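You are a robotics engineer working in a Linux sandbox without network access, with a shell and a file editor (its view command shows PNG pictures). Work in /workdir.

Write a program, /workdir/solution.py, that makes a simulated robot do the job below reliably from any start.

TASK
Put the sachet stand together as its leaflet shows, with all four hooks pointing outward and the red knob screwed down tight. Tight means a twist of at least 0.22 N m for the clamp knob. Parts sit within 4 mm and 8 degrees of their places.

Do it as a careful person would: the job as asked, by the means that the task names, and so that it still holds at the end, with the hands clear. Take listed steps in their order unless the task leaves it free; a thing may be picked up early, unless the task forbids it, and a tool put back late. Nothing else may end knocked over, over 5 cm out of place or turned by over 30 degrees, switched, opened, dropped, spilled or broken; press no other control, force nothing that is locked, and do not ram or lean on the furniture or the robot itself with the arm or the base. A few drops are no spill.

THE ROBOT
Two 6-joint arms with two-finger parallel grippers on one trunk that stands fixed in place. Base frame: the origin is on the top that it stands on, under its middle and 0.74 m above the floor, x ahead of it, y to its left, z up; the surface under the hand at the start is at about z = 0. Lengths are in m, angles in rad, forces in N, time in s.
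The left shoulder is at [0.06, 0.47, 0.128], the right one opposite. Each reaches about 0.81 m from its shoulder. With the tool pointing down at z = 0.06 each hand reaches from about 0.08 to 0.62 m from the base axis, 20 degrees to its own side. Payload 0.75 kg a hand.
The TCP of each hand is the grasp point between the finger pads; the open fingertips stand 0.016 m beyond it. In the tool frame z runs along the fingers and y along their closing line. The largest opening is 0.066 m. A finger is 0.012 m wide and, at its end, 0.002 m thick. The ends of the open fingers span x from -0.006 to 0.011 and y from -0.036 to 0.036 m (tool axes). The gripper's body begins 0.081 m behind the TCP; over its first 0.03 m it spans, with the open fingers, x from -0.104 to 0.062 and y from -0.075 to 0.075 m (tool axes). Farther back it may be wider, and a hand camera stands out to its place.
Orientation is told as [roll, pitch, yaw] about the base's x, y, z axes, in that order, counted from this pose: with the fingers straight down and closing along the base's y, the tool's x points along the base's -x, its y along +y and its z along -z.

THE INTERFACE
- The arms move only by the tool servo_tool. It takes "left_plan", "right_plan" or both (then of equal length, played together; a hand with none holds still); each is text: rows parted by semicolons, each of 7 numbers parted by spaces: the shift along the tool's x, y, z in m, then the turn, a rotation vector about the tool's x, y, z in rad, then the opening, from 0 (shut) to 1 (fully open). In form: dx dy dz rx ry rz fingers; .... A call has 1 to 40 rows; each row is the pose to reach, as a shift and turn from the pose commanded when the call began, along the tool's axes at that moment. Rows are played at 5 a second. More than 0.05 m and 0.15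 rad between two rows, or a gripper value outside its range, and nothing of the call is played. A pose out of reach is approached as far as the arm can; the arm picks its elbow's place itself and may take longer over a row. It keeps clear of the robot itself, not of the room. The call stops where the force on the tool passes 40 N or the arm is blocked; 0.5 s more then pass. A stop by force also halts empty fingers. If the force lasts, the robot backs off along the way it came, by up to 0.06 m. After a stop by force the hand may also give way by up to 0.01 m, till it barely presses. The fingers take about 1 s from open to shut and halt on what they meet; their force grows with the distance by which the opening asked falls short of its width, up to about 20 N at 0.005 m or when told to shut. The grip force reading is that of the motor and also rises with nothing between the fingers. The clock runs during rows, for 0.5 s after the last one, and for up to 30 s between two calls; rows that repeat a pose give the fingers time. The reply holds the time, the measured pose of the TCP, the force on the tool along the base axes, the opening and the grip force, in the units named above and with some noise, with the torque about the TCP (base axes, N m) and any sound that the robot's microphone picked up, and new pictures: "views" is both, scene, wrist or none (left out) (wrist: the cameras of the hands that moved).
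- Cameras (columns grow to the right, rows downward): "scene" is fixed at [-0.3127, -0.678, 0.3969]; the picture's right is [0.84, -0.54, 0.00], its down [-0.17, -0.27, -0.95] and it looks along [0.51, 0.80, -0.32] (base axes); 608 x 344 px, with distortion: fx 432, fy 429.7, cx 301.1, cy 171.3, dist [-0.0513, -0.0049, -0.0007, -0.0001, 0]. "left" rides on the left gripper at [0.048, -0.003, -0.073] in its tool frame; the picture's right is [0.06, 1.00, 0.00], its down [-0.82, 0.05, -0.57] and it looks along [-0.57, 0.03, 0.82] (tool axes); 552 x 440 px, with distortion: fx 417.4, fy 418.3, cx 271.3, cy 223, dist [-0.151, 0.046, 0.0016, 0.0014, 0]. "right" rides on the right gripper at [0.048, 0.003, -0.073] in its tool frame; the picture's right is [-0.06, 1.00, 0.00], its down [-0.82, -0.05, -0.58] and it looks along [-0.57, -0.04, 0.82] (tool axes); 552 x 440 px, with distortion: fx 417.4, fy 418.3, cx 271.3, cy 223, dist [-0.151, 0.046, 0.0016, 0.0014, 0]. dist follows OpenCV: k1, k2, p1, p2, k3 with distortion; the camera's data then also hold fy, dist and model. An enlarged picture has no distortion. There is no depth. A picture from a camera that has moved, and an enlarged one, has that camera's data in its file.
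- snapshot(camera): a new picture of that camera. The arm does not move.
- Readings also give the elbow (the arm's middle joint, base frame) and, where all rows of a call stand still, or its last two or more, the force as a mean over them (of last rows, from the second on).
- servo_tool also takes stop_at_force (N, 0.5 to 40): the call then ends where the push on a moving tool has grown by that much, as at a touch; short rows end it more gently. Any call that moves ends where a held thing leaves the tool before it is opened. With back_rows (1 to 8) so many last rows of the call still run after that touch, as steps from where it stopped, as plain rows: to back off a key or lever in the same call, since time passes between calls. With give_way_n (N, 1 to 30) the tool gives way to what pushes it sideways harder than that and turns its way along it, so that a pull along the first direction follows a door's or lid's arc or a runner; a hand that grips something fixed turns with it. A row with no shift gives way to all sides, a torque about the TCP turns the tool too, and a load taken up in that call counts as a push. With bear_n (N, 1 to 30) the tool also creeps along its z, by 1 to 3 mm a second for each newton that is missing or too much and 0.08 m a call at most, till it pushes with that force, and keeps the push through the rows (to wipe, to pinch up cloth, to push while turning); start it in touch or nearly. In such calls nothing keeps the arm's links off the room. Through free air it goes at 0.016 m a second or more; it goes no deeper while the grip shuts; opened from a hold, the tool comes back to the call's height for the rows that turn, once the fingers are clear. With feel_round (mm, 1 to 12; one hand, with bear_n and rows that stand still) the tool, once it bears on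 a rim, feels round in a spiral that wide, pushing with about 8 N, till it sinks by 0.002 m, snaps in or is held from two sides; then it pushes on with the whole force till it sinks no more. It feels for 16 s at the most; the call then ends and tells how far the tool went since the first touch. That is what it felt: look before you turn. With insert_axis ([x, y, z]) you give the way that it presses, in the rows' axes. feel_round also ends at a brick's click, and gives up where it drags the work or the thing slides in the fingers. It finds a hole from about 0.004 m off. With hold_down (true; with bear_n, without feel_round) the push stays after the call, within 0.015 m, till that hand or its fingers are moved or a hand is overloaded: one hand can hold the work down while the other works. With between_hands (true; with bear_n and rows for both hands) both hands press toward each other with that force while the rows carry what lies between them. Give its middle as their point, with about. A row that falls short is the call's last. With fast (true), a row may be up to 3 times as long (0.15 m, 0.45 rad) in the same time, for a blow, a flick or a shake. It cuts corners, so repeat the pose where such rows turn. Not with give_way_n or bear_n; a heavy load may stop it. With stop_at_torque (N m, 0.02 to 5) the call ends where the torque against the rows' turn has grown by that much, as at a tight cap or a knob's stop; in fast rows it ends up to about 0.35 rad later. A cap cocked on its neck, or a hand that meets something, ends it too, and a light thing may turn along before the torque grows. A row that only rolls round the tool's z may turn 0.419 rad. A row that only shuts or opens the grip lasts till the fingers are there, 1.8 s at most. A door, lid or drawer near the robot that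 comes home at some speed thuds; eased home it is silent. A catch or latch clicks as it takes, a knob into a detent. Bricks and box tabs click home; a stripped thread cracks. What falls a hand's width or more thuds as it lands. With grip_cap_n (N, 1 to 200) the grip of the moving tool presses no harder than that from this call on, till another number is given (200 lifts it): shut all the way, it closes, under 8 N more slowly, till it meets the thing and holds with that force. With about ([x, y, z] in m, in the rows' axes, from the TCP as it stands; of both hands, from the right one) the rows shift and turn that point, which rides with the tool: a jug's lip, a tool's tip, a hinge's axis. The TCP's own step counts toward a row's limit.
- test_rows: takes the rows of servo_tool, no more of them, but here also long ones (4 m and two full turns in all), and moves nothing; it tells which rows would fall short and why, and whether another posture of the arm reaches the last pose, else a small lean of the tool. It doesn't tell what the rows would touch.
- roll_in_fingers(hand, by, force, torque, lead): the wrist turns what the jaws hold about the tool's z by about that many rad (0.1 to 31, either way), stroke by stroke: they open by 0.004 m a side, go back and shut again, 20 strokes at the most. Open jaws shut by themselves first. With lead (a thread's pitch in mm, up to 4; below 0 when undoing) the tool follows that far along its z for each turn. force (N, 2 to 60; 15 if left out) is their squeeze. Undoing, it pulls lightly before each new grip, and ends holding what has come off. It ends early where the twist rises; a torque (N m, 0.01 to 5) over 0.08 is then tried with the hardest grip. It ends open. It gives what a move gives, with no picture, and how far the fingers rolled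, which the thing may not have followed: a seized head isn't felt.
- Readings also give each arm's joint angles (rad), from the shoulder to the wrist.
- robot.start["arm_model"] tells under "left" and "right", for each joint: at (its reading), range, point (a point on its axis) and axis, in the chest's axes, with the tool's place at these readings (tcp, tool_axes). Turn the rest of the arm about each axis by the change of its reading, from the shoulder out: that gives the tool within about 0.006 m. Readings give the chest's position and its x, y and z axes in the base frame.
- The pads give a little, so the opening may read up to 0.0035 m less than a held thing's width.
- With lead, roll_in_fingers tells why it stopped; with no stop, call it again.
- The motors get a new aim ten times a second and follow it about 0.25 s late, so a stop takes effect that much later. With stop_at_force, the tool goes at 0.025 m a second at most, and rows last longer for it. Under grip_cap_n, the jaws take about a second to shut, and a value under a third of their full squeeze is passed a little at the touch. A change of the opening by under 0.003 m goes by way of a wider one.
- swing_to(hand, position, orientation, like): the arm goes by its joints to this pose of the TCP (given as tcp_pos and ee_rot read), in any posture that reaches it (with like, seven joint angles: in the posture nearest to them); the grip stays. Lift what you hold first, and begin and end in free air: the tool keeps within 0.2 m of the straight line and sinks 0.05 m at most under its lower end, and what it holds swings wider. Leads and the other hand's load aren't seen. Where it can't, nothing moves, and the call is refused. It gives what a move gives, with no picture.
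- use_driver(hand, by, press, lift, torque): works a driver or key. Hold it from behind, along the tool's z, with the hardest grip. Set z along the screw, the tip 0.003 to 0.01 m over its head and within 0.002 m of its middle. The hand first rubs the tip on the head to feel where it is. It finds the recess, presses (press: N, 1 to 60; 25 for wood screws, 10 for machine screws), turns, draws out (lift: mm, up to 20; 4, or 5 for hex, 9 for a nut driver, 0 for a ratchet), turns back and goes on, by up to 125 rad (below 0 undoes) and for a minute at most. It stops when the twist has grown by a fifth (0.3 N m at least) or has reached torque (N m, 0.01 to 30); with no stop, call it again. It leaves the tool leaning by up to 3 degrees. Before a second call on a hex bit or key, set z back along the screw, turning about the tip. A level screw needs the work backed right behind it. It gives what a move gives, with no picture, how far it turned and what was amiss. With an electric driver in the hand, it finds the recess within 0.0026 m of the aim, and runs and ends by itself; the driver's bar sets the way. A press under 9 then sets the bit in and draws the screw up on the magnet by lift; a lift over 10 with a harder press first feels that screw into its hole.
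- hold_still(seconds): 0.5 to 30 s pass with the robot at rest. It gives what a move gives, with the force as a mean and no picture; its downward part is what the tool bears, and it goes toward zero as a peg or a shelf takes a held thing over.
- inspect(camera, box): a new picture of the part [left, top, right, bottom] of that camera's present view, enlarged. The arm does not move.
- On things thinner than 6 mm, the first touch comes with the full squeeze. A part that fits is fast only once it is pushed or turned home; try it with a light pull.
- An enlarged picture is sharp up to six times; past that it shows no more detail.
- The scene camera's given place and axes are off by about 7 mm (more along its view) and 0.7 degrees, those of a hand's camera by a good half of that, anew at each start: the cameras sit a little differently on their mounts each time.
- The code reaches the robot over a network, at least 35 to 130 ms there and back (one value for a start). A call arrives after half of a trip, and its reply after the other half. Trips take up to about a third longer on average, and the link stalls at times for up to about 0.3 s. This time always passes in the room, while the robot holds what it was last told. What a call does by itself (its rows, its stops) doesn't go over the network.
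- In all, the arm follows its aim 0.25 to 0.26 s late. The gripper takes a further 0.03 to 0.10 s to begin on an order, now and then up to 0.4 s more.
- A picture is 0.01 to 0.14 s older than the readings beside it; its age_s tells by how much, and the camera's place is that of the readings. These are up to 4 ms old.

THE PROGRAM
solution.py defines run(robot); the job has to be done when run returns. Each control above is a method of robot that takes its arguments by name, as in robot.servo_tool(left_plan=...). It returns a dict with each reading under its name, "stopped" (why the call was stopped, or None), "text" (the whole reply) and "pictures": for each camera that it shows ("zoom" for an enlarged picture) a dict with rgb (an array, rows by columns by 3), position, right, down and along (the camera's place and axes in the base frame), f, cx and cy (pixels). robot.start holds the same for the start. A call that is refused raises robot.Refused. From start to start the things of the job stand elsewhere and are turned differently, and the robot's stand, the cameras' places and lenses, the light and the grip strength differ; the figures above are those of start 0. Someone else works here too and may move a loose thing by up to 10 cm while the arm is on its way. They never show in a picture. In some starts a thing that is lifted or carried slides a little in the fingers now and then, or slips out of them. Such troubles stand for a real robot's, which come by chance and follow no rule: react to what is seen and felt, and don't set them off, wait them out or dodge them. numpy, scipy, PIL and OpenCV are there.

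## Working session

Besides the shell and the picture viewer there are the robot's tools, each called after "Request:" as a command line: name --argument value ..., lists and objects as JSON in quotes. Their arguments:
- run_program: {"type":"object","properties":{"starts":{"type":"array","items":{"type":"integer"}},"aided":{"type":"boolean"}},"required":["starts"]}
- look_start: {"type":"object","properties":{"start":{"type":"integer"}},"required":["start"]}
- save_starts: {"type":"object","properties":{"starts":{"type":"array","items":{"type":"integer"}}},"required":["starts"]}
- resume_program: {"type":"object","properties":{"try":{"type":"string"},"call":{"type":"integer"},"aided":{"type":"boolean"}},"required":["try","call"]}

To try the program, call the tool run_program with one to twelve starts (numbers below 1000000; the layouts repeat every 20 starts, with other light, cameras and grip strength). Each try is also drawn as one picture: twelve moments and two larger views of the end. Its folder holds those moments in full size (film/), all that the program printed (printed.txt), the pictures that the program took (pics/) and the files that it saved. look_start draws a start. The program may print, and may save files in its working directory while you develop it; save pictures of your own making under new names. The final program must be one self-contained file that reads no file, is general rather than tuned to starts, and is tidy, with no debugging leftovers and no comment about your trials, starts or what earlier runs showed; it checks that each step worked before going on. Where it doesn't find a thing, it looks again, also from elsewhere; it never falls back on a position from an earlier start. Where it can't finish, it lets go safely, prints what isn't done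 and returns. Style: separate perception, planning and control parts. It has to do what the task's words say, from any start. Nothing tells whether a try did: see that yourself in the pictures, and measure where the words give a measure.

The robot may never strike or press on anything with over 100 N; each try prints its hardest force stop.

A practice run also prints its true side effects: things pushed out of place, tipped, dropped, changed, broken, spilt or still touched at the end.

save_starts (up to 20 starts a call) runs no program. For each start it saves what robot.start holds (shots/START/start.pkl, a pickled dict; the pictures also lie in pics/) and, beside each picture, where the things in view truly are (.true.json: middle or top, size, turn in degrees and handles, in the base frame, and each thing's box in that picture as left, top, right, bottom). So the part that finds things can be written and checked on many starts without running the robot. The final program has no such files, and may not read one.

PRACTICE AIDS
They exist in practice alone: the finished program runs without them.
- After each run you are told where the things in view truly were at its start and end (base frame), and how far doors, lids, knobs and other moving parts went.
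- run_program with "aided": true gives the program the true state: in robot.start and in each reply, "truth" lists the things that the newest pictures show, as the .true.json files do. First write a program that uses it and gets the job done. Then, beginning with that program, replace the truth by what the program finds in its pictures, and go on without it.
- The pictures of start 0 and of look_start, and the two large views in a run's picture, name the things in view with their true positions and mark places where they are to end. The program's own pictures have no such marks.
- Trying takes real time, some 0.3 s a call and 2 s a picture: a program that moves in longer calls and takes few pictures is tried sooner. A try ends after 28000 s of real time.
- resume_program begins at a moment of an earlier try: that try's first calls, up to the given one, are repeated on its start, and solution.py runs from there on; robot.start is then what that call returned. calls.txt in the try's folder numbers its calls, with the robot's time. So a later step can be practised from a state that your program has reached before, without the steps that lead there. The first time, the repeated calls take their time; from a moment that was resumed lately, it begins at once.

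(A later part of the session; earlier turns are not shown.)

View /workdir/runs/020_start13/film.png

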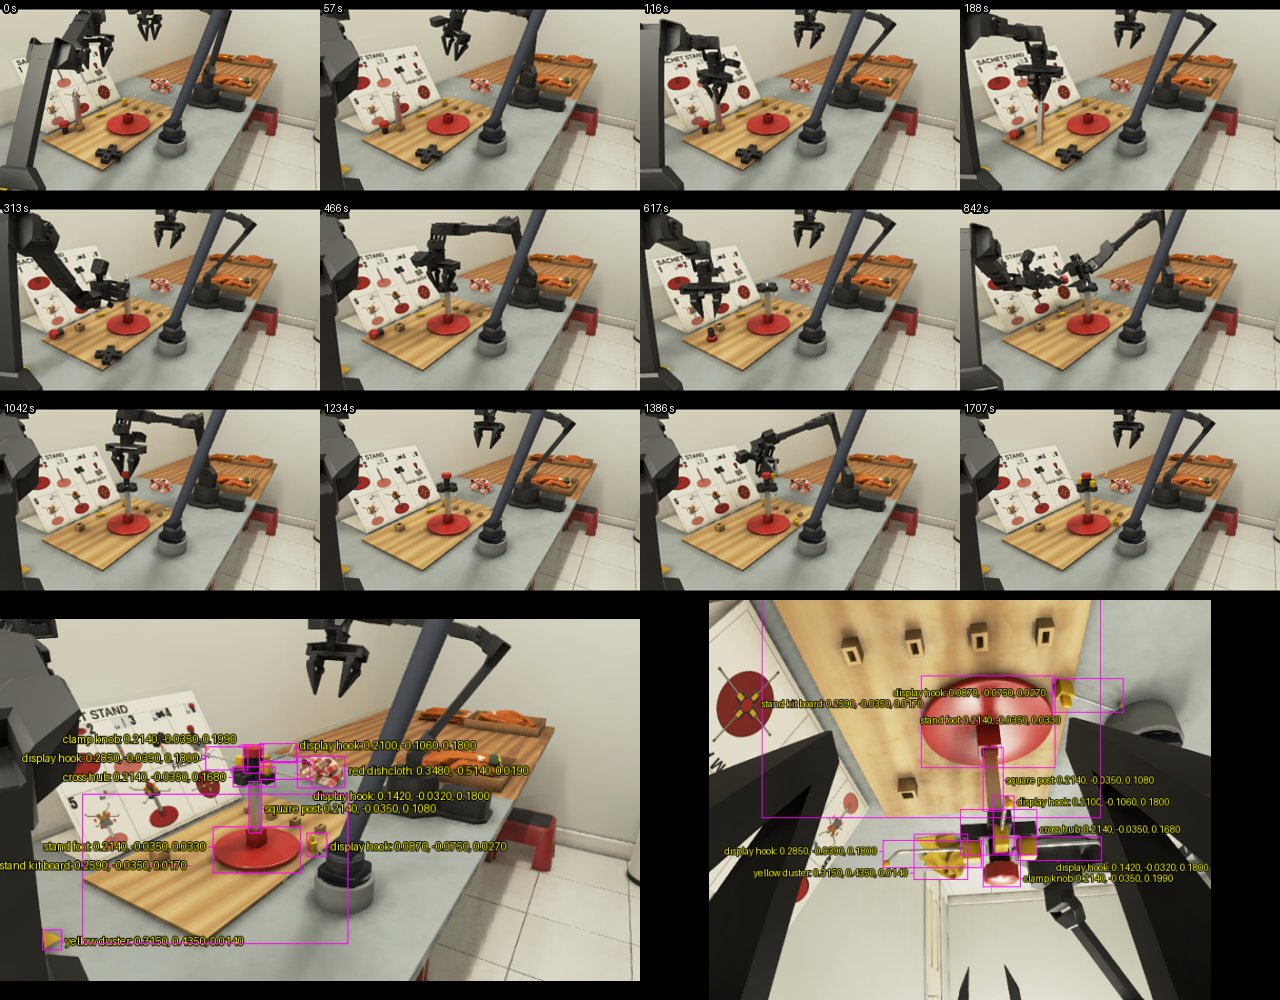

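```bash
cd /workdir && wc -l src/*.py && cat src/80_task.py
```

```text
    22 src/00_head.py
    92 src/10_geometry.py
   116 src/20_shapes.py
    90 src/25_parts.py
   159 src/30_arm.py
    41 src/35_world.py
   396 src/40_vision.py
   349 src/45_eyes.py
   418 src/50_planning.py
   144 src/70_control.py
   467 src/80_task.py
  2294 total

# ======================================================================================
# The job: moving about and handling the parts
# ======================================================================================

# Poses of the left hand, mirrored for the right: place, the camera's heading, the tool's lean and where it leans to.
WATCH_POSE = ((0.24, 0.34, 0.29), -88, 26, -88)
SURVEY_POSES = [((0.22, 0.33, 0.3), -70, 0, 0), ((0.33, 0.16, 0.29), 70, 28, -50), ((0.27, 0.14, 0.28), -70, 14, -30),
                ((0.2, 0.16, 0.28), -115, 15, -150), ((0.27, 0.3, 0.29), 175, 8, 60), WATCH_POSE]
LAST_LOOK = 0.02  # how far short of a grasp a hand checks its aim


def viewpoint(hand, place, yaw, lean, towards):
    mirror = np.sign(hand.shoulder[1])
    axis = np.cross(turn(Z, mirror * towards * DEG)[:3, 0], Z)
    return shift(np.multiply(place, (1, mirror, 1))) @ turn(axis, lean * DEG) @ turn(Z, mirror * yaw * DEG) @ pose(DOWN)


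class Handling:
    def __init__(self, robot):
        self.world = World(robot.start)
        self.eyes = Eyes(robot, self.world)
        self.planner = Planner(self.world)
        self.arms = {hand: Arm(robot, hand, self.world.hands) for hand in self.world.hands}

    def move(self, hand, tool):
        self.arms[hand].leave()
        hand.correct(IDENTITY)
        self.arms[hand].travel(self.planner.route(hand, hand.joints(tool)), 0.6 if hand.load else 1.0)

    def park(self, hand):
        tool = viewpoint(hand, *WATCH_POSE)
        if distance(hand.tool, tool) > 0.03:
            self.move(hand, tool)
        if not hand.load and self.arms[hand].opening < FULL_OPENING:
            self.arms[hand].set_fingers(FULL_OPENING)

    def park_both(self):
        for hand in self.world.hands:
            self.park(hand)

    def tour(self):
        """Go to each of the survey poses and yield the hand and its view."""
        for hand in self.world.hands:
            for place in SURVEY_POSES:
                self.move(hand, viewpoint(hand, *place))
                self.eyes.steady()
                yield hand, self.eyes.view(hand)

    def survey(self):
        """Calibrate the arms and the cameras on the board, and find the parts."""
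        world, eyes = self.world, self.eyes
        calibration = Calibration(world, eyes.scene_camera)
        for hand in world.hands:
            calibration.add_fingers(hand, eyes.lenses[hand.side])
            self.move(hand, viewpoint(hand, *SURVEY_POSES[0]))
        view = eyes.view()
        view.camera = eyes.scene_camera
        find_furniture(world, view)
        calibration.add(view)
        for hand, view in self.tour():
            calibration.add(view, hand)
        log("offsets", [(hand.offsets.angles / DEG).round(1) for hand in world.hands])  #D
        for part in (*world.hooks, world.knob, world.hub):
            search(world, part, calibration.views, calibration.views)
        shot(calibration.views, world.things(), world.things(), "survey")  #D
        eyes.first_views = calibration.views
        for part in world.parts:
            part.first_seen = None if part.frame is None else Body(part.shape, part.frame)

    def spot(self, part, new_views, views):
        """Search the new views for a loose part, and check a doubtful find in enlarged pictures."""
        if CONVINCING - 0.15 < search(self.world, part, new_views, views, CONVINCING - 0.15) < SURE:
            close = self.eyes.close_views(part.centre, 1.3 * part.shape.radius + 0.02, (None, *self.world.hands))
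            search(self.world, part, close, close, CONVINCING + 0.05)
        return part.frame is not None

    def find(self, part):
        """Look for a loose part from where the hands rest, then from all around."""
        self.park_both()
        views = [self.eyes.news(view, part) for view in self.eyes.wide_views()]
        if not self.spot(part, views, views):
            for _, view in self.tour():
                views.append(self.eyes.news(view, part))
                if self.spot(part, [view], views):
                    break
            else:
                search(self.world, part, views, views)
        shot(views, [part], self.world.things(), "find")  #D
        self.park_both()

    def take(self, hand, part, grasp, sigma=ON_TABLE):
        """Go to a part, correct the aim by eye on the way in and grip it."""
        arm = self.arms[hand]
        self.move(hand, part.frame @ grasp.frame @ shift(-STAND_OFF * Z))
        arm.set_fingers(FULL_OPENING)
        arm.way_out = hand.tool
        for back, speed, within in ((LAST_LOOK, 0.5, (1.5, 2.5)), (0.0, 0.25, (0.9, 0.9))):
            self.eyes.follow_part(part, hand, sigma)
            tool = part.frame @ grasp.frame @ shift(-back * Z)
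            if back:
                arm.set_fingers(grasp.opening)
            arm.glide(tool, speed)
            arm.settle(tool, within=within, tries=3)
        arm.set_fingers(0)
        log("closed", hand.side, round(hand.opening * 1e3, 1), round(grasp.width * 1e3, 1))  #D
        if not grasp.grips(hand.opening):
            arm.set_fingers(grasp.opening)
            raise Setback(f"the fingers missed the {part.kind.name}")
        offset = twist_of(inv(hand.tool) @ part.frame @ grasp.frame) * (1, 0, 1, 0, 1, 0)
        hand.load, hand.grasp, hand.grip = part, grasp, frame_of(offset) @ inv(grasp.frame)

    def let_go(self, hand):
        arm = self.arms[hand]
        hand.load, arm.way_out = None, hand.tool @ shift(-STAND_OFF * Z)
        arm.set_fingers(hand.grasp.opening)
        arm.leave()

    def pick(self, hand, part, grasp):
        """Take a part up; if it does not come along as it should, leave it where it was."""
        self.park(self.world.other(hand))
        self.take(hand, part, grasp)
        arm, rest = self.arms[hand], part.frame
        try:
            arm.way_out = shift(LIFT) @ hand.tool
            arm.leave()
            self.eyes.follow_load(hand)
            shortfall = LIFT[2] + rest[2, 3] - part.frame[2, 3]
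            if shortfall > 6 * MM:
                arm.glide(shift(shortfall * Z) @ hand.tool, 0.3)
        except Setback:
            if grasp.grips(hand.opening):
                arm.glide(shift(rest[:3, 3] - part.frame[:3, 3]) @ hand.tool, 0.15, free=False)
            self.let_go(hand)
            part.frame = rest
            raise

    def sees_load(self, hand):
        try:
            self.eyes.follow_load(hand)
        except Setback:
            return False
        return True

    def hand_over(self, giver, grasp, tool):
        taker, part = self.world.other(giver), giver.load
        self.park(taker)
        self.move(giver, tool)
        self.eyes.follow_load(giver)
        giver.load = None
        try:
            self.take(taker, part, grasp, IN_OTHER_HAND)
        except Setback:
            giver.load, part.frame = part, giver.tool @ giver.grip
            self.planner.doubt(taker, grasp)
            raise
        self.arms[taker].way_out = None
        self.let_go(giver)
        self.eyes.follow_load(taker)
        self.park(giver)

    def set_down(self, hand, finishes):
        """Lay a load down, from as low as its hold allows, where it can best be taken up again."""
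        arm, part = self.arms[hand], hand.load
        self.park(self.world.other(hand))
        for drop in np.array([0, 6, 15, 30, 60]) * MM:
            frame = self.planner.resting_place(hand, finishes, drop)
            if frame is not None:
                break
        else:
            raise Setback(f"there is no place to put the {part.kind.name} down")
        self.move(hand, shift(LIFT + drop * Z) @ frame @ inv(hand.grip))
        self.sees_load(hand)
        arm.way_out, tool = hand.tool, shift(drop * Z) @ frame @ inv(hand.grip)
        arm.glide(shift(8 * MM * Z) @ tool, 0.25)
        arm.settle(shift(8 * MM * Z) @ tool, within=(2, 1.5), tries=2)
        arm.glide(shift(-2 * MM * Z) @ tool, 0.1, free=False)
        self.let_go(hand)
        part.frame = self.world.rested(part.kind, part.frame)


# ======================================================================================
# The job: building parts in
# ======================================================================================

MOST_STEPS, MOST_SEARCHES = 80, 3
STROKE = 5.5  # how far the wrist turns the knob with one grip
TIGHT, TIGHT_ENOUGH = 0.38, 0.3  # readings of the twist, which include the wrist's friction
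WRIST_STIFFNESS = 12.8  # N m per rad


class Insertion:
    """Takes the part in a hand into a seat on its parent."""

    def __init__(self, handling, hand, parent, seat):
        self.handling, self.hand, self.parent, self.seat = handling, hand, parent, seat
        self.arm, self.part, self.joint = handling.arms[hand], hand.load, JOINTS[hand.load.kind]

    def tool(self, offset):
        """The hand's pose with the part at an offset from its seat."""
        tool = self.parent.frame @ self.seat @ shift(offset) @ inv(self.hand.grip)
        return self.hand.eased(tool, apply(self.hand.grip, self.joint.tip))

    def look(self):
        """Where the part's tip truly is, counted from where it has to end."""
        self.handling.eyes.follow_load(self.hand, self.joint.tip)
        log("miss", ((apply(inv(self.parent.frame @ self.seat) @ self.part.frame, self.joint.tip) - self.joint.tip) * 1e3).round(1), tw(inv(self.parent.frame @ self.seat) @ self.part.frame)[3:])  #D
        return apply(inv(self.parent.frame @ self.seat) @ self.part.frame, self.joint.tip) - self.joint.tip

    def line_up(self):
        self.look()
        for _ in range(4):
            self.arm.settle(self.tool(self.joint.start), apply(self.hand.grip, self.joint.tip), (0.5, 1.2), 5)
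            miss = self.look() - self.joint.start
            if np.hypot(*miss[:2]) < 0.9 * MM and miss[2] < 2.5 * MM:
                break

    def sink(self):
        """Lower the part, first just into its seat, then until it is home; tells whether it got there."""
        for aim, speed in ((self.joint.entry - 4.5 * MM, 0.08), (-2 * MM, 0.15), (-5 * MM, 0.15), (-9 * MM, 0.15)):
            self.arm.glide(self.tool(aim * Z), speed, free=False)
            height = self.look()[2]
            if height < 0.7 * self.joint.seated or height > self.joint.entry - 1.5 * MM:
                break
        return height < max(self.joint.seated, 0.3 * self.joint.entry)

    def run(self):
        self.handling.park(self.handling.world.other(self.hand))
        self.handling.move(self.hand, self.tool(self.joint.hover))
        for _ in range(3):
            self.arm.way_out = self.tool(self.joint.hover)
            self.line_up()
            if self.sink():
                return
            self.arm.glide(self.tool(self.joint.start + 4 * MM * Z), 0.15)
        raise Setback(f"the {self.part.kind.name} does not go home")


class Threading(Insertion):
    """Sets the knob on the stud with the wrist wound back, so that the first stroke catches the thread."""

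    def run(self):
        roll = self.hand.roll(self.hand.joints(self.tool(0 * Z)))
        self.seat = self.seat @ turn(Z, roll + STROKE / 2)
        super().run()
        self.arm.roll(STROKE)


class Job(Handling):
    def next_step(self):
        """The parts that come next in the leaflet, their parent and the seats that are still free."""
        world = self.world
        for part, parent in ((world.post, world.foot), (world.hub, world.post), (world.knob, world.hub)):
            if not part.parent:
                return [part], parent, JOINTS[part.kind].seats
        taken = [id(hook.seat) for hook in world.hooks if hook.parent]
        return ([hook for hook in world.hooks if not hook.parent], world.hub,
                [seat for seat in JOINTS[HOOK].seats if id(seat) not in taken])

    def confirm(self, hand, part, parent):
        """Count a part as built in if it is seen in its seat, and as loose if not."""
        joint = JOINTS[part.kind]
        miss = self.eyes.follow_seated(hand, part, parent, joint.entry)
        sits = miss is not None and miss[2] < joint.seated and np.hypot(*miss[:2]) < 2.5 * MM and np.hypot(*miss[3:5]) < 7 * DEG
        part.parent = parent if sits else None
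        self.planner.daring *= not sits
        return sits

    def deliver(self, hand, parent, seats):
        """Build a hand's load in, or else pass it on to a hold that allows that."""
        part = hand.load
        if part.kind is HOOK and any(seat is part.seat for seat in seats):
            seats = [part.seat]
        goals = [parent.frame @ seat for seat in seats]
        choice = self.planner.placing(hand, goals)
        if choice is None:
            finishes = self.planner.final_costs(part, goals)
            meeting = self.planner.meeting(hand, finishes)
            log("pass on", len(finishes), meeting and gname(meeting[0]))  #D
            if meeting:
                self.hand_over(hand, *meeting)
            else:
                self.set_down(hand, finishes)
                self.planner.doubt(hand, hand.grasp)
            return
        part.seat = seats[choice]
        (Threading if part.kind is KNOB else Insertion)(self, hand, parent, part.seat).run()
        self.let_go(hand)
        if not self.confirm(hand, part, parent):
            raise Setback(f"the {part.kind.name} is not seen in its seat")

    def knob_gap(self, hand):
        """Measure how far the knob stands above the hub."""
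        knob, hub = self.world.knob, self.world.hub
        if self.eyes.follow_seated(hand, knob, hub, 4 * MM) is None:
            raise Setback("the knob is not seen on the stud")
        seen = inv(hub.frame) @ knob.frame
        knob.seat = shift(seen[2, 3] * Z) @ turn(Z, heading(seen[:, 0]))
        log("knob gap", round((seen[2, 3] - HUB_HALF) * 1e3, 1))  #D
        return seen[2, 3] - HUB_HALF

    def turn_home(self, hand, gap):
        """One stroke on the knob, in small steps where it nears the hub; tells whether it has come tight."""
        arm = self.arms[hand]
        free_run = np.clip((gap - 0.4 * MM) / THREAD_PITCH * 2 * np.pi, 0, STROKE)
        twists = []
        for angle in [free_run] + [0.15] * int((STROKE - free_run) / 0.15):
            arm.roll(angle)
            twists.append(hand.twist)
            if hand.twist > TIGHT or sum(twist > TIGHT_ENOUGH for twist in twists) > 3:
                log("twists", np.round(twists, 2))  #D
                return True
        log("twists", np.round(twists, 2))  #D
        return False

    def centre_play(self, hand):
        """Tightening leaves the post against one side of its socket; ease it back without loosening the knob."""
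        self.arms[hand].roll(-hand.twist / WRIST_STIFFNESS)
        for _ in range(3):
            if hand.twist > -0.04:
                self.arms[hand].roll(-1.5 * DEG)
                log("back", round(hand.twist, 2))  #D

    def tighten(self):
        world, knob = self.world, self.world.knob
        hand, grasp = self.planner.screwing()
        arm, gaps = self.arms[hand], []
        self.park(world.other(hand))
        self.move(hand, knob.frame @ grasp.frame @ shift(-STAND_OFF * Z))
        arm.way_out = hand.tool
        while len(gaps) < 4 or gaps[-1] < gaps[-4] - THREAD_PITCH / 2:
            arm.set_fingers(0.9 * FULL_OPENING)
            arm.roll(-STROKE / 2 - hand.roll(arm.present_aim()))
            gaps.append(self.knob_gap(hand))
            axis, height = world.hub.frame[:3, 2], grasp.frame[2, 3]
            tool = pose(aligning(hand.tool[:3, 2], -axis)[:3, :3] @ hand.tool[:3, :3], apply(knob.frame, height * Z))
            arm.way_out = tool @ shift(-STAND_OFF * Z)
            if distance(hand.tool, tool) > 0.01:
                arm.glide(tool, 0.3)
            arm.settle(tool, 0 * Z, (0.8, 1.5), 3)
            arm.set_fingers(0)
            if not grasp.grips(hand.opening):
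                break
            hand.load, hand.grasp, hand.grip = knob, grasp, inv(hand.tool) @ knob.frame
            try:
                arm.glide(shift(-5 * MM * Z) @ hand.tool, 0.2, free=False)
                world.knob_tight = self.turn_home(hand, gaps[-1]) and gaps[-1] < 2 * THREAD_PITCH
                if world.knob_tight:
                    self.centre_play(hand)
                    break
            finally:
                hand.load, arm.way_out = None, hand.tool @ shift(-STAND_OFF * Z)
                arm.set_fingers(0.9 * FULL_OPENING)
        arm.set_fingers(0.9 * FULL_OPENING)
        arm.leave()
        if not world.knob_tight:
            self.planner.doubt(hand, grasp)
            raise Setback("the knob does not come tight")
        self.knob_gap(hand)

    def locate(self, part, parent):
        """Look for a part whose place is not known, first in the seat to which it was on its way."""
        part.searches += 1
        if part.seat is not None:
            self.park_both()
            if any(self.confirm(hand, part, parent) for hand in self.world.hands):
                return
        if part.frame is None:
            self.find(part)

    def fetch(self, parts, parent, seats):
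        """Take up the one of the parts that had best come next."""
        try:
            part, (hand, grasp), choice = self.planner.next_pick(parts, [parent.frame @ seat for seat in seats])
        except Impasse:
            if any(part.searches >= MOST_SEARCHES for part in parts):
                raise
            self.planner.daring = 0.0
            for part in parts:
                part.frame = None
            return
        part.searches, part.seat = 0, None
        try:
            self.pick(hand, part, grasp)
        except Setback:
            self.planner.doubt(hand, grasp)
            raise
        part.seat = seats[choice]

    def advance(self):
        """Do the next thing that the state of the work calls for."""
        world = self.world
        parts, parent, seats = self.next_step()
        loaded = [hand for hand in world.hands if hand.load]
        missing = [part for part in parts if part.frame is None and part.searches < MOST_SEARCHES]
        found = [part for part in parts if part.frame is not None]
        if world.knob.parent and not world.knob_tight:
            self.tighten()
        elif loaded:
            self.deliver(loaded[0], parent, seats)
        elif missing:
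            self.locate(missing[0], parent)
        elif found:
            self.fetch(found, parent, seats)
        else:
            raise Impasse(f"a {parts[0].kind.name} cannot be found")

    def recover(self):
        """Get the hands clear and find out what they still hold; what is held in an unknown way is put down."""
        for hand in self.world.hands:
            self.arms[hand].leave()
        for hand in self.world.hands:
            part = hand.load
            if part and not self.sees_load(hand):
                if hand.opening > EMPTY_OPENING:
                    with contextlib.suppress(Setback):
                        self.arms[hand].glide(shift(LIFT) @ hand.tool, 0.3)
                    if self.sees_load(hand):
                        continue
                    self.set_down(hand, {})
                hand.load = part.frame = None

    def review(self):
        """Look at the finished stand from where the hands rest; a hook that has left its slot counts as loose again."""
        self.park_both()
        for hook in self.world.hooks:
            any(self.confirm(hand, hook, self.world.hub) for hand in self.world.hands)

    def assemble(self):
        self.survey()
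        troubled = False
        for _ in range(MOST_STEPS):
            checkpoint(self, "step")  #D
            try:
                if troubled:
                    troubled = False
                    self.recover()
                if self.world.undone():
                    self.advance()
                else:
                    self.review()
                    if not self.world.undone():
                        return
            except Setback as setback:
                log("SETBACK", setback)  #D
                troubled = True

    def withdraw(self):
        """Put down what is still held and take the hands away."""
        for hand in self.world.hands:
            try:
                if hand.load:
                    self.set_down(hand, {})
                self.park(hand)
            except Setback as setback:
                print(f"The {hand.side} hand could not withdraw: {setback}.")


def run(robot):
    job = Job(robot)
    try:
        job.assemble()
    except (Setback, Impasse) as reason:
        print(f"Giving up: {reason}.")
    job.withdraw()
    if job.world.undone():
        print(f"Not done: {', '.join(job.world.undone())}.")
```

```bash
cd /workdir && cat src/70_control.py src/35_world.py
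```

```text
# ======================================================================================
# Control
# ======================================================================================

# A joint's reading less its aim, for falling and for rising angles: by friction alone, and per m that the tool juts out.
FRICTION_LAGS = np.array([[3, 2.6, 10.5, 2.5, 4, 3], [-3, -8.5, -2.6, -1, -3.4, -4]]) * 1e-3
WEIGHT_LAGS = np.array([[0, 83, 10, 43, 14, 0], [0, 26, 5, 58, 18, 0]]) * 1e-3
LAG_DOUBT = np.array([6, 12, 12, 8, 8, 8]) * 1e-3
ROW_SHIFT, ROW_TURN, ROW_ROLL = 0.042, 0.135, 0.4
ROWS_PER_CALL = 40


class Arm:
    """Drives one hand. Friction makes each joint trail its aim, so the aims lead by lags learnt on the way."""

    def __init__(self, robot, hand, hands):
        self.robot, self.hand, self.hands = robot, hand, hands
        self.aim = None  # commanded joint angles, while they are known
        self.opening = FULL_OPENING
        self.learnt = np.zeros((2, 6))
        self.way_out = None  # while the hand is close to things, the pose to which it has to go straight back

    def call(self, control, **arguments):
        try:
            reply = getattr(self.robot, control)(**arguments)
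        except self.robot.Refused as refusal:
            self.aim = None
            raise Setback(f"the {self.hand.side} arm refused a move: {refusal}") from refusal
        for hand in self.hands:
            hand.read(reply)
        return reply

    def lags(self, q, rising):
        levers = -self.hand.jacobian(q, self.hand.tool_at(q)[:3, 3])[2]
        return (FRICTION_LAGS + WEIGHT_LAGS * levers + self.learnt)[rising, range(6)]

    def learn_lags(self, rising, joints):
        learnt = self.learnt[rising, range(6)]
        seen = np.clip(learnt + self.hand.q - self.aim - self.lags(self.hand.q, rising), -LAG_DOUBT, LAG_DOUBT)
        self.learnt[rising, range(6)] += 0.7 * joints * (seen - learnt)

    def take_aim(self):
        """Rows count from the commanded pose, so command a known one where the arm stands."""
        aim = self.hand.q - (self.lags(self.hand.q, 0) + self.lags(self.hand.q, 1)) / 2
        tool = self.hand.nominal_tool(aim)
        self.call("swing_to", hand=self.hand.side, position=tool[:3, 3].tolist(), like=np.insert(aim, 2, 0).tolist(),
                  orientation=Rotation.from_matrix(tool[:3, :3] @ DOWN).as_euler("xyz").tolist())
        self.aim = aim

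    def present_aim(self):
        if self.aim is None:
            self.take_aim()
        return self.aim

    def play(self, aims, **options):
        for first in range(0, len(aims), ROWS_PER_CALL):
            batch = aims[first:first + ROWS_PER_CALL]
            back = inv(self.hand.nominal_tool(self.present_aim()))
            rows = [(*twist_of(back @ self.hand.nominal_tool(aim)), self.opening / FULL_OPENING) for aim in batch]
            plan = "; ".join(" ".join(f"{number:.6f}" for number in row) for row in rows)
            reply = self.call("servo_tool", **{f"{self.hand.side}_plan": plan}, views="none", **options)
            self.aim = batch[-1]
            if reply["stopped"] or "reach" in reply["text"] or np.abs(self.hand.q - self.aim).max() > 0.25:
                log(reply["text"])  #D
                self.aim = None
                raise Setback(f"the {self.hand.side} arm stopped: {reply['stopped'] or 'it fell short'}")

    def paced(self, corners, speed):
        """Aims for the rows along a line through joint angles, easing in and out."""
        line = np.vstack([np.linspace(a, b, 12) for a, b in zip(corners, corners[1:])])
        tools = [self.hand.nominal_tool(q) for q in line]
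        moves = np.array([twist_of(inv(a) @ b) for a, b in zip(tools, tools[1:])])
        rows = np.maximum(np.linalg.norm(moves[:, :3], axis=1) / ROW_SHIFT, np.linalg.norm(moves[:, 3:], axis=1) / ROW_TURN)
        gone = np.r_[0, np.cumsum(rows / speed + 1e-9)]
        for count in itertools.count(1):
            pace = np.minimum(np.minimum(np.arange(1, count + 1) * 0.45, np.arange(count, 0, -1) * 0.35), 1)
            if pace.sum() >= gone[-1]:
                times = np.cumsum(pace) * gone[-1] / pace.sum()
                return list(np.transpose([np.interp(times, gone, angles) for angles in line.T]))

    def travel(self, postures, speed=1.0, free=True):
        """Go through postures; free says that nothing is touched on the way."""
        corners, last = [self.present_aim()], self.hand.q
        lag = last - self.aim
        self.learnt *= np.exp(-np.abs(postures[-1] - last)[:5].max())
        for q in postures:
            rising, moving = (q > last).astype(int), np.abs(q - last) > 0.002
            lag = np.where(moving, self.lags(q, rising), lag)
            corners.append(q - lag)
            last = q
        self.play(self.paced(corners, speed))
        if free:
            self.learn_lags(rising, moving)

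    def glide(self, tool, speed=0.5, free=True):
        """Take the tool to a pose along a straight line."""
        count = int(distance(self.hand.tool, tool) / 0.025) + 1
        postures = self.hand.joints([blend(self.hand.tool, tool, (k + 1) / count) for k in range(count)])
        if (np.minimum(postures - LOWEST, HIGHEST - postures) < -0.1).any():
            raise Setback(f"the {self.hand.side} arm cannot reach that far")
        self.travel(postures, speed, free)

    def leave(self):
        tool, self.way_out = self.way_out, None
        if tool is not None:
            self.glide(tool, 0.3)

    def roll(self, angle):
        """Turn the last joint alone."""
        end = self.present_aim() + np.eye(6)[5] * self.hand.signs[5] * angle
        self.play(np.linspace(self.aim, end, int(abs(angle) / ROW_ROLL) + 2)[1:])

    def error(self, tool, point):
        """What is missing to a pose: the shift of a point, given in the tool's axes, and the turn; in the base's axes."""
        return np.r_[apply(tool, point) - apply(self.hand.tool, point), twist_of(tool @ inv(self.hand.tool))[3:]]

    def nudge(self, tool, point):
        """One small step towards a pose, by as few joints as may be and minding the point more than the turn."""
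        weights = np.array([1, 1, 0.6, 0.06, 0.06, 0.06])
        slopes = self.hand.jacobian(self.hand.q, apply(self.hand.tool, point)) * weights[:, None]
        damping = np.diag([0.03, 0.04, 0.04, 0.03, 0.02, 0.01]) ** 2
        step = np.linalg.solve(slopes.T @ slopes + damping, slopes.T @ (self.error(tool, point) * weights))
        rising, moving = (step > 0).astype(int), np.abs(step) * np.linalg.norm(slopes, axis=0) > 0.12 * MM
        aim = np.where(moving, self.hand.q + step - self.lags(self.hand.q, rising), self.present_aim())
        self.play(self.paced([self.aim, np.maximum(aim, LOWEST - 0.05)], 0.15))
        self.learn_lags(rising, moving)

    def settle(self, tool, point=FINGERTIP, within=(0.7, 1.2), tries=4):
        """Bring the tool to a nearby pose, to within so many mm sideways and in height."""
        tool = self.hand.eased(tool, point)
        for _ in range(tries):
            error = self.error(tool, point)
            if np.linalg.norm(error[:3]) > 0.03 or np.linalg.norm(error[3:]) > 30 * DEG:
                raise Setback(f"the {self.hand.side} hand is far from where it should be")
            if (np.hypot(*error[:2]) < within[0] * MM and abs(error[2]) < within[1] * MM
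                    and np.linalg.norm(error[3:]) < 0.8 * DEG):
                break
            self.nudge(tool, point)
        log("   settled", self.hand.side, (self.error(tool, point) * 1e3).round(1))  #D

    def set_fingers(self, opening):
        self.opening = float(np.clip(opening, 0, FULL_OPENING))
        self.play([self.present_aim()] * 2)


class World:
    """What is known of the hands and of the things on the table."""

    def __init__(self, start):
        self.hands = [Hand(side, start) for side in ("left", "right")]
        self.parts = [Part(kind) for kind in (BOARD, LEAFLET, FOOT, POST, HUB, KNOB, HOOK, HOOK, HOOK, HOOK)]
        self.board, self.leaflet, self.foot, self.post, self.hub, self.knob, *self.hooks = self.parts
        self.knob_tight = False

    def other(self, hand):
        return self.hands[hand is self.hands[0]]

    def things(self, *without):
        return [TRUNK_BASE, TRUNK] + [part for part in self.parts if part.frame is not None and part not in without]

    def stand(self):
        """The foot and what has been built onto it, each part after its parent."""
        return [self.foot] + [part for part in self.parts if part.parent]

    def undone(self):
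        steps = [f"{part.kind.name} not in place" for part in (self.post, self.hub, self.knob, *self.hooks) if not part.parent]
        return steps + ["knob not tight"] * (not self.knob_tight)

    def level(self, points):
        """Height of the surface under points."""
        on_board = (np.abs(apply(inv(self.board.frame), points)[..., :2]) < BOARD_HALF).all(-1)
        on_foot = np.linalg.norm((points - self.foot.frame[:3, 3])[..., :2], axis=-1) < FOOT_RADIUS - 2 * MM
        return np.where(on_foot, BOARD_HEIGHT + FOOT_HEIGHT, on_board * BOARD_HEIGHT)

    def rested(self, kind, frame):
        """The pose into which a loose thing sinks from one that is nearly right."""
        for limit in (10 * DEG, 4 * DEG):
            balance, points = apply(frame, kind.balance), apply(frame, kind.shape.probes)
            arms = points - balance
            room = points[:, 2] - self.level(points)
            sinking = -np.c_[np.ones(len(arms)), arms[:, 1], -arms[:, 0]]
            rise, *tilt = linprog((1, 0, 0), sinking, room, bounds=[(None, None)] + [(-limit, limit)] * 2).x
            frame = shift(balance + rise * Z) @ frame_of([0, 0, 0, *tilt, 0]) @ shift(-balance) @ frame
        return frame
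```

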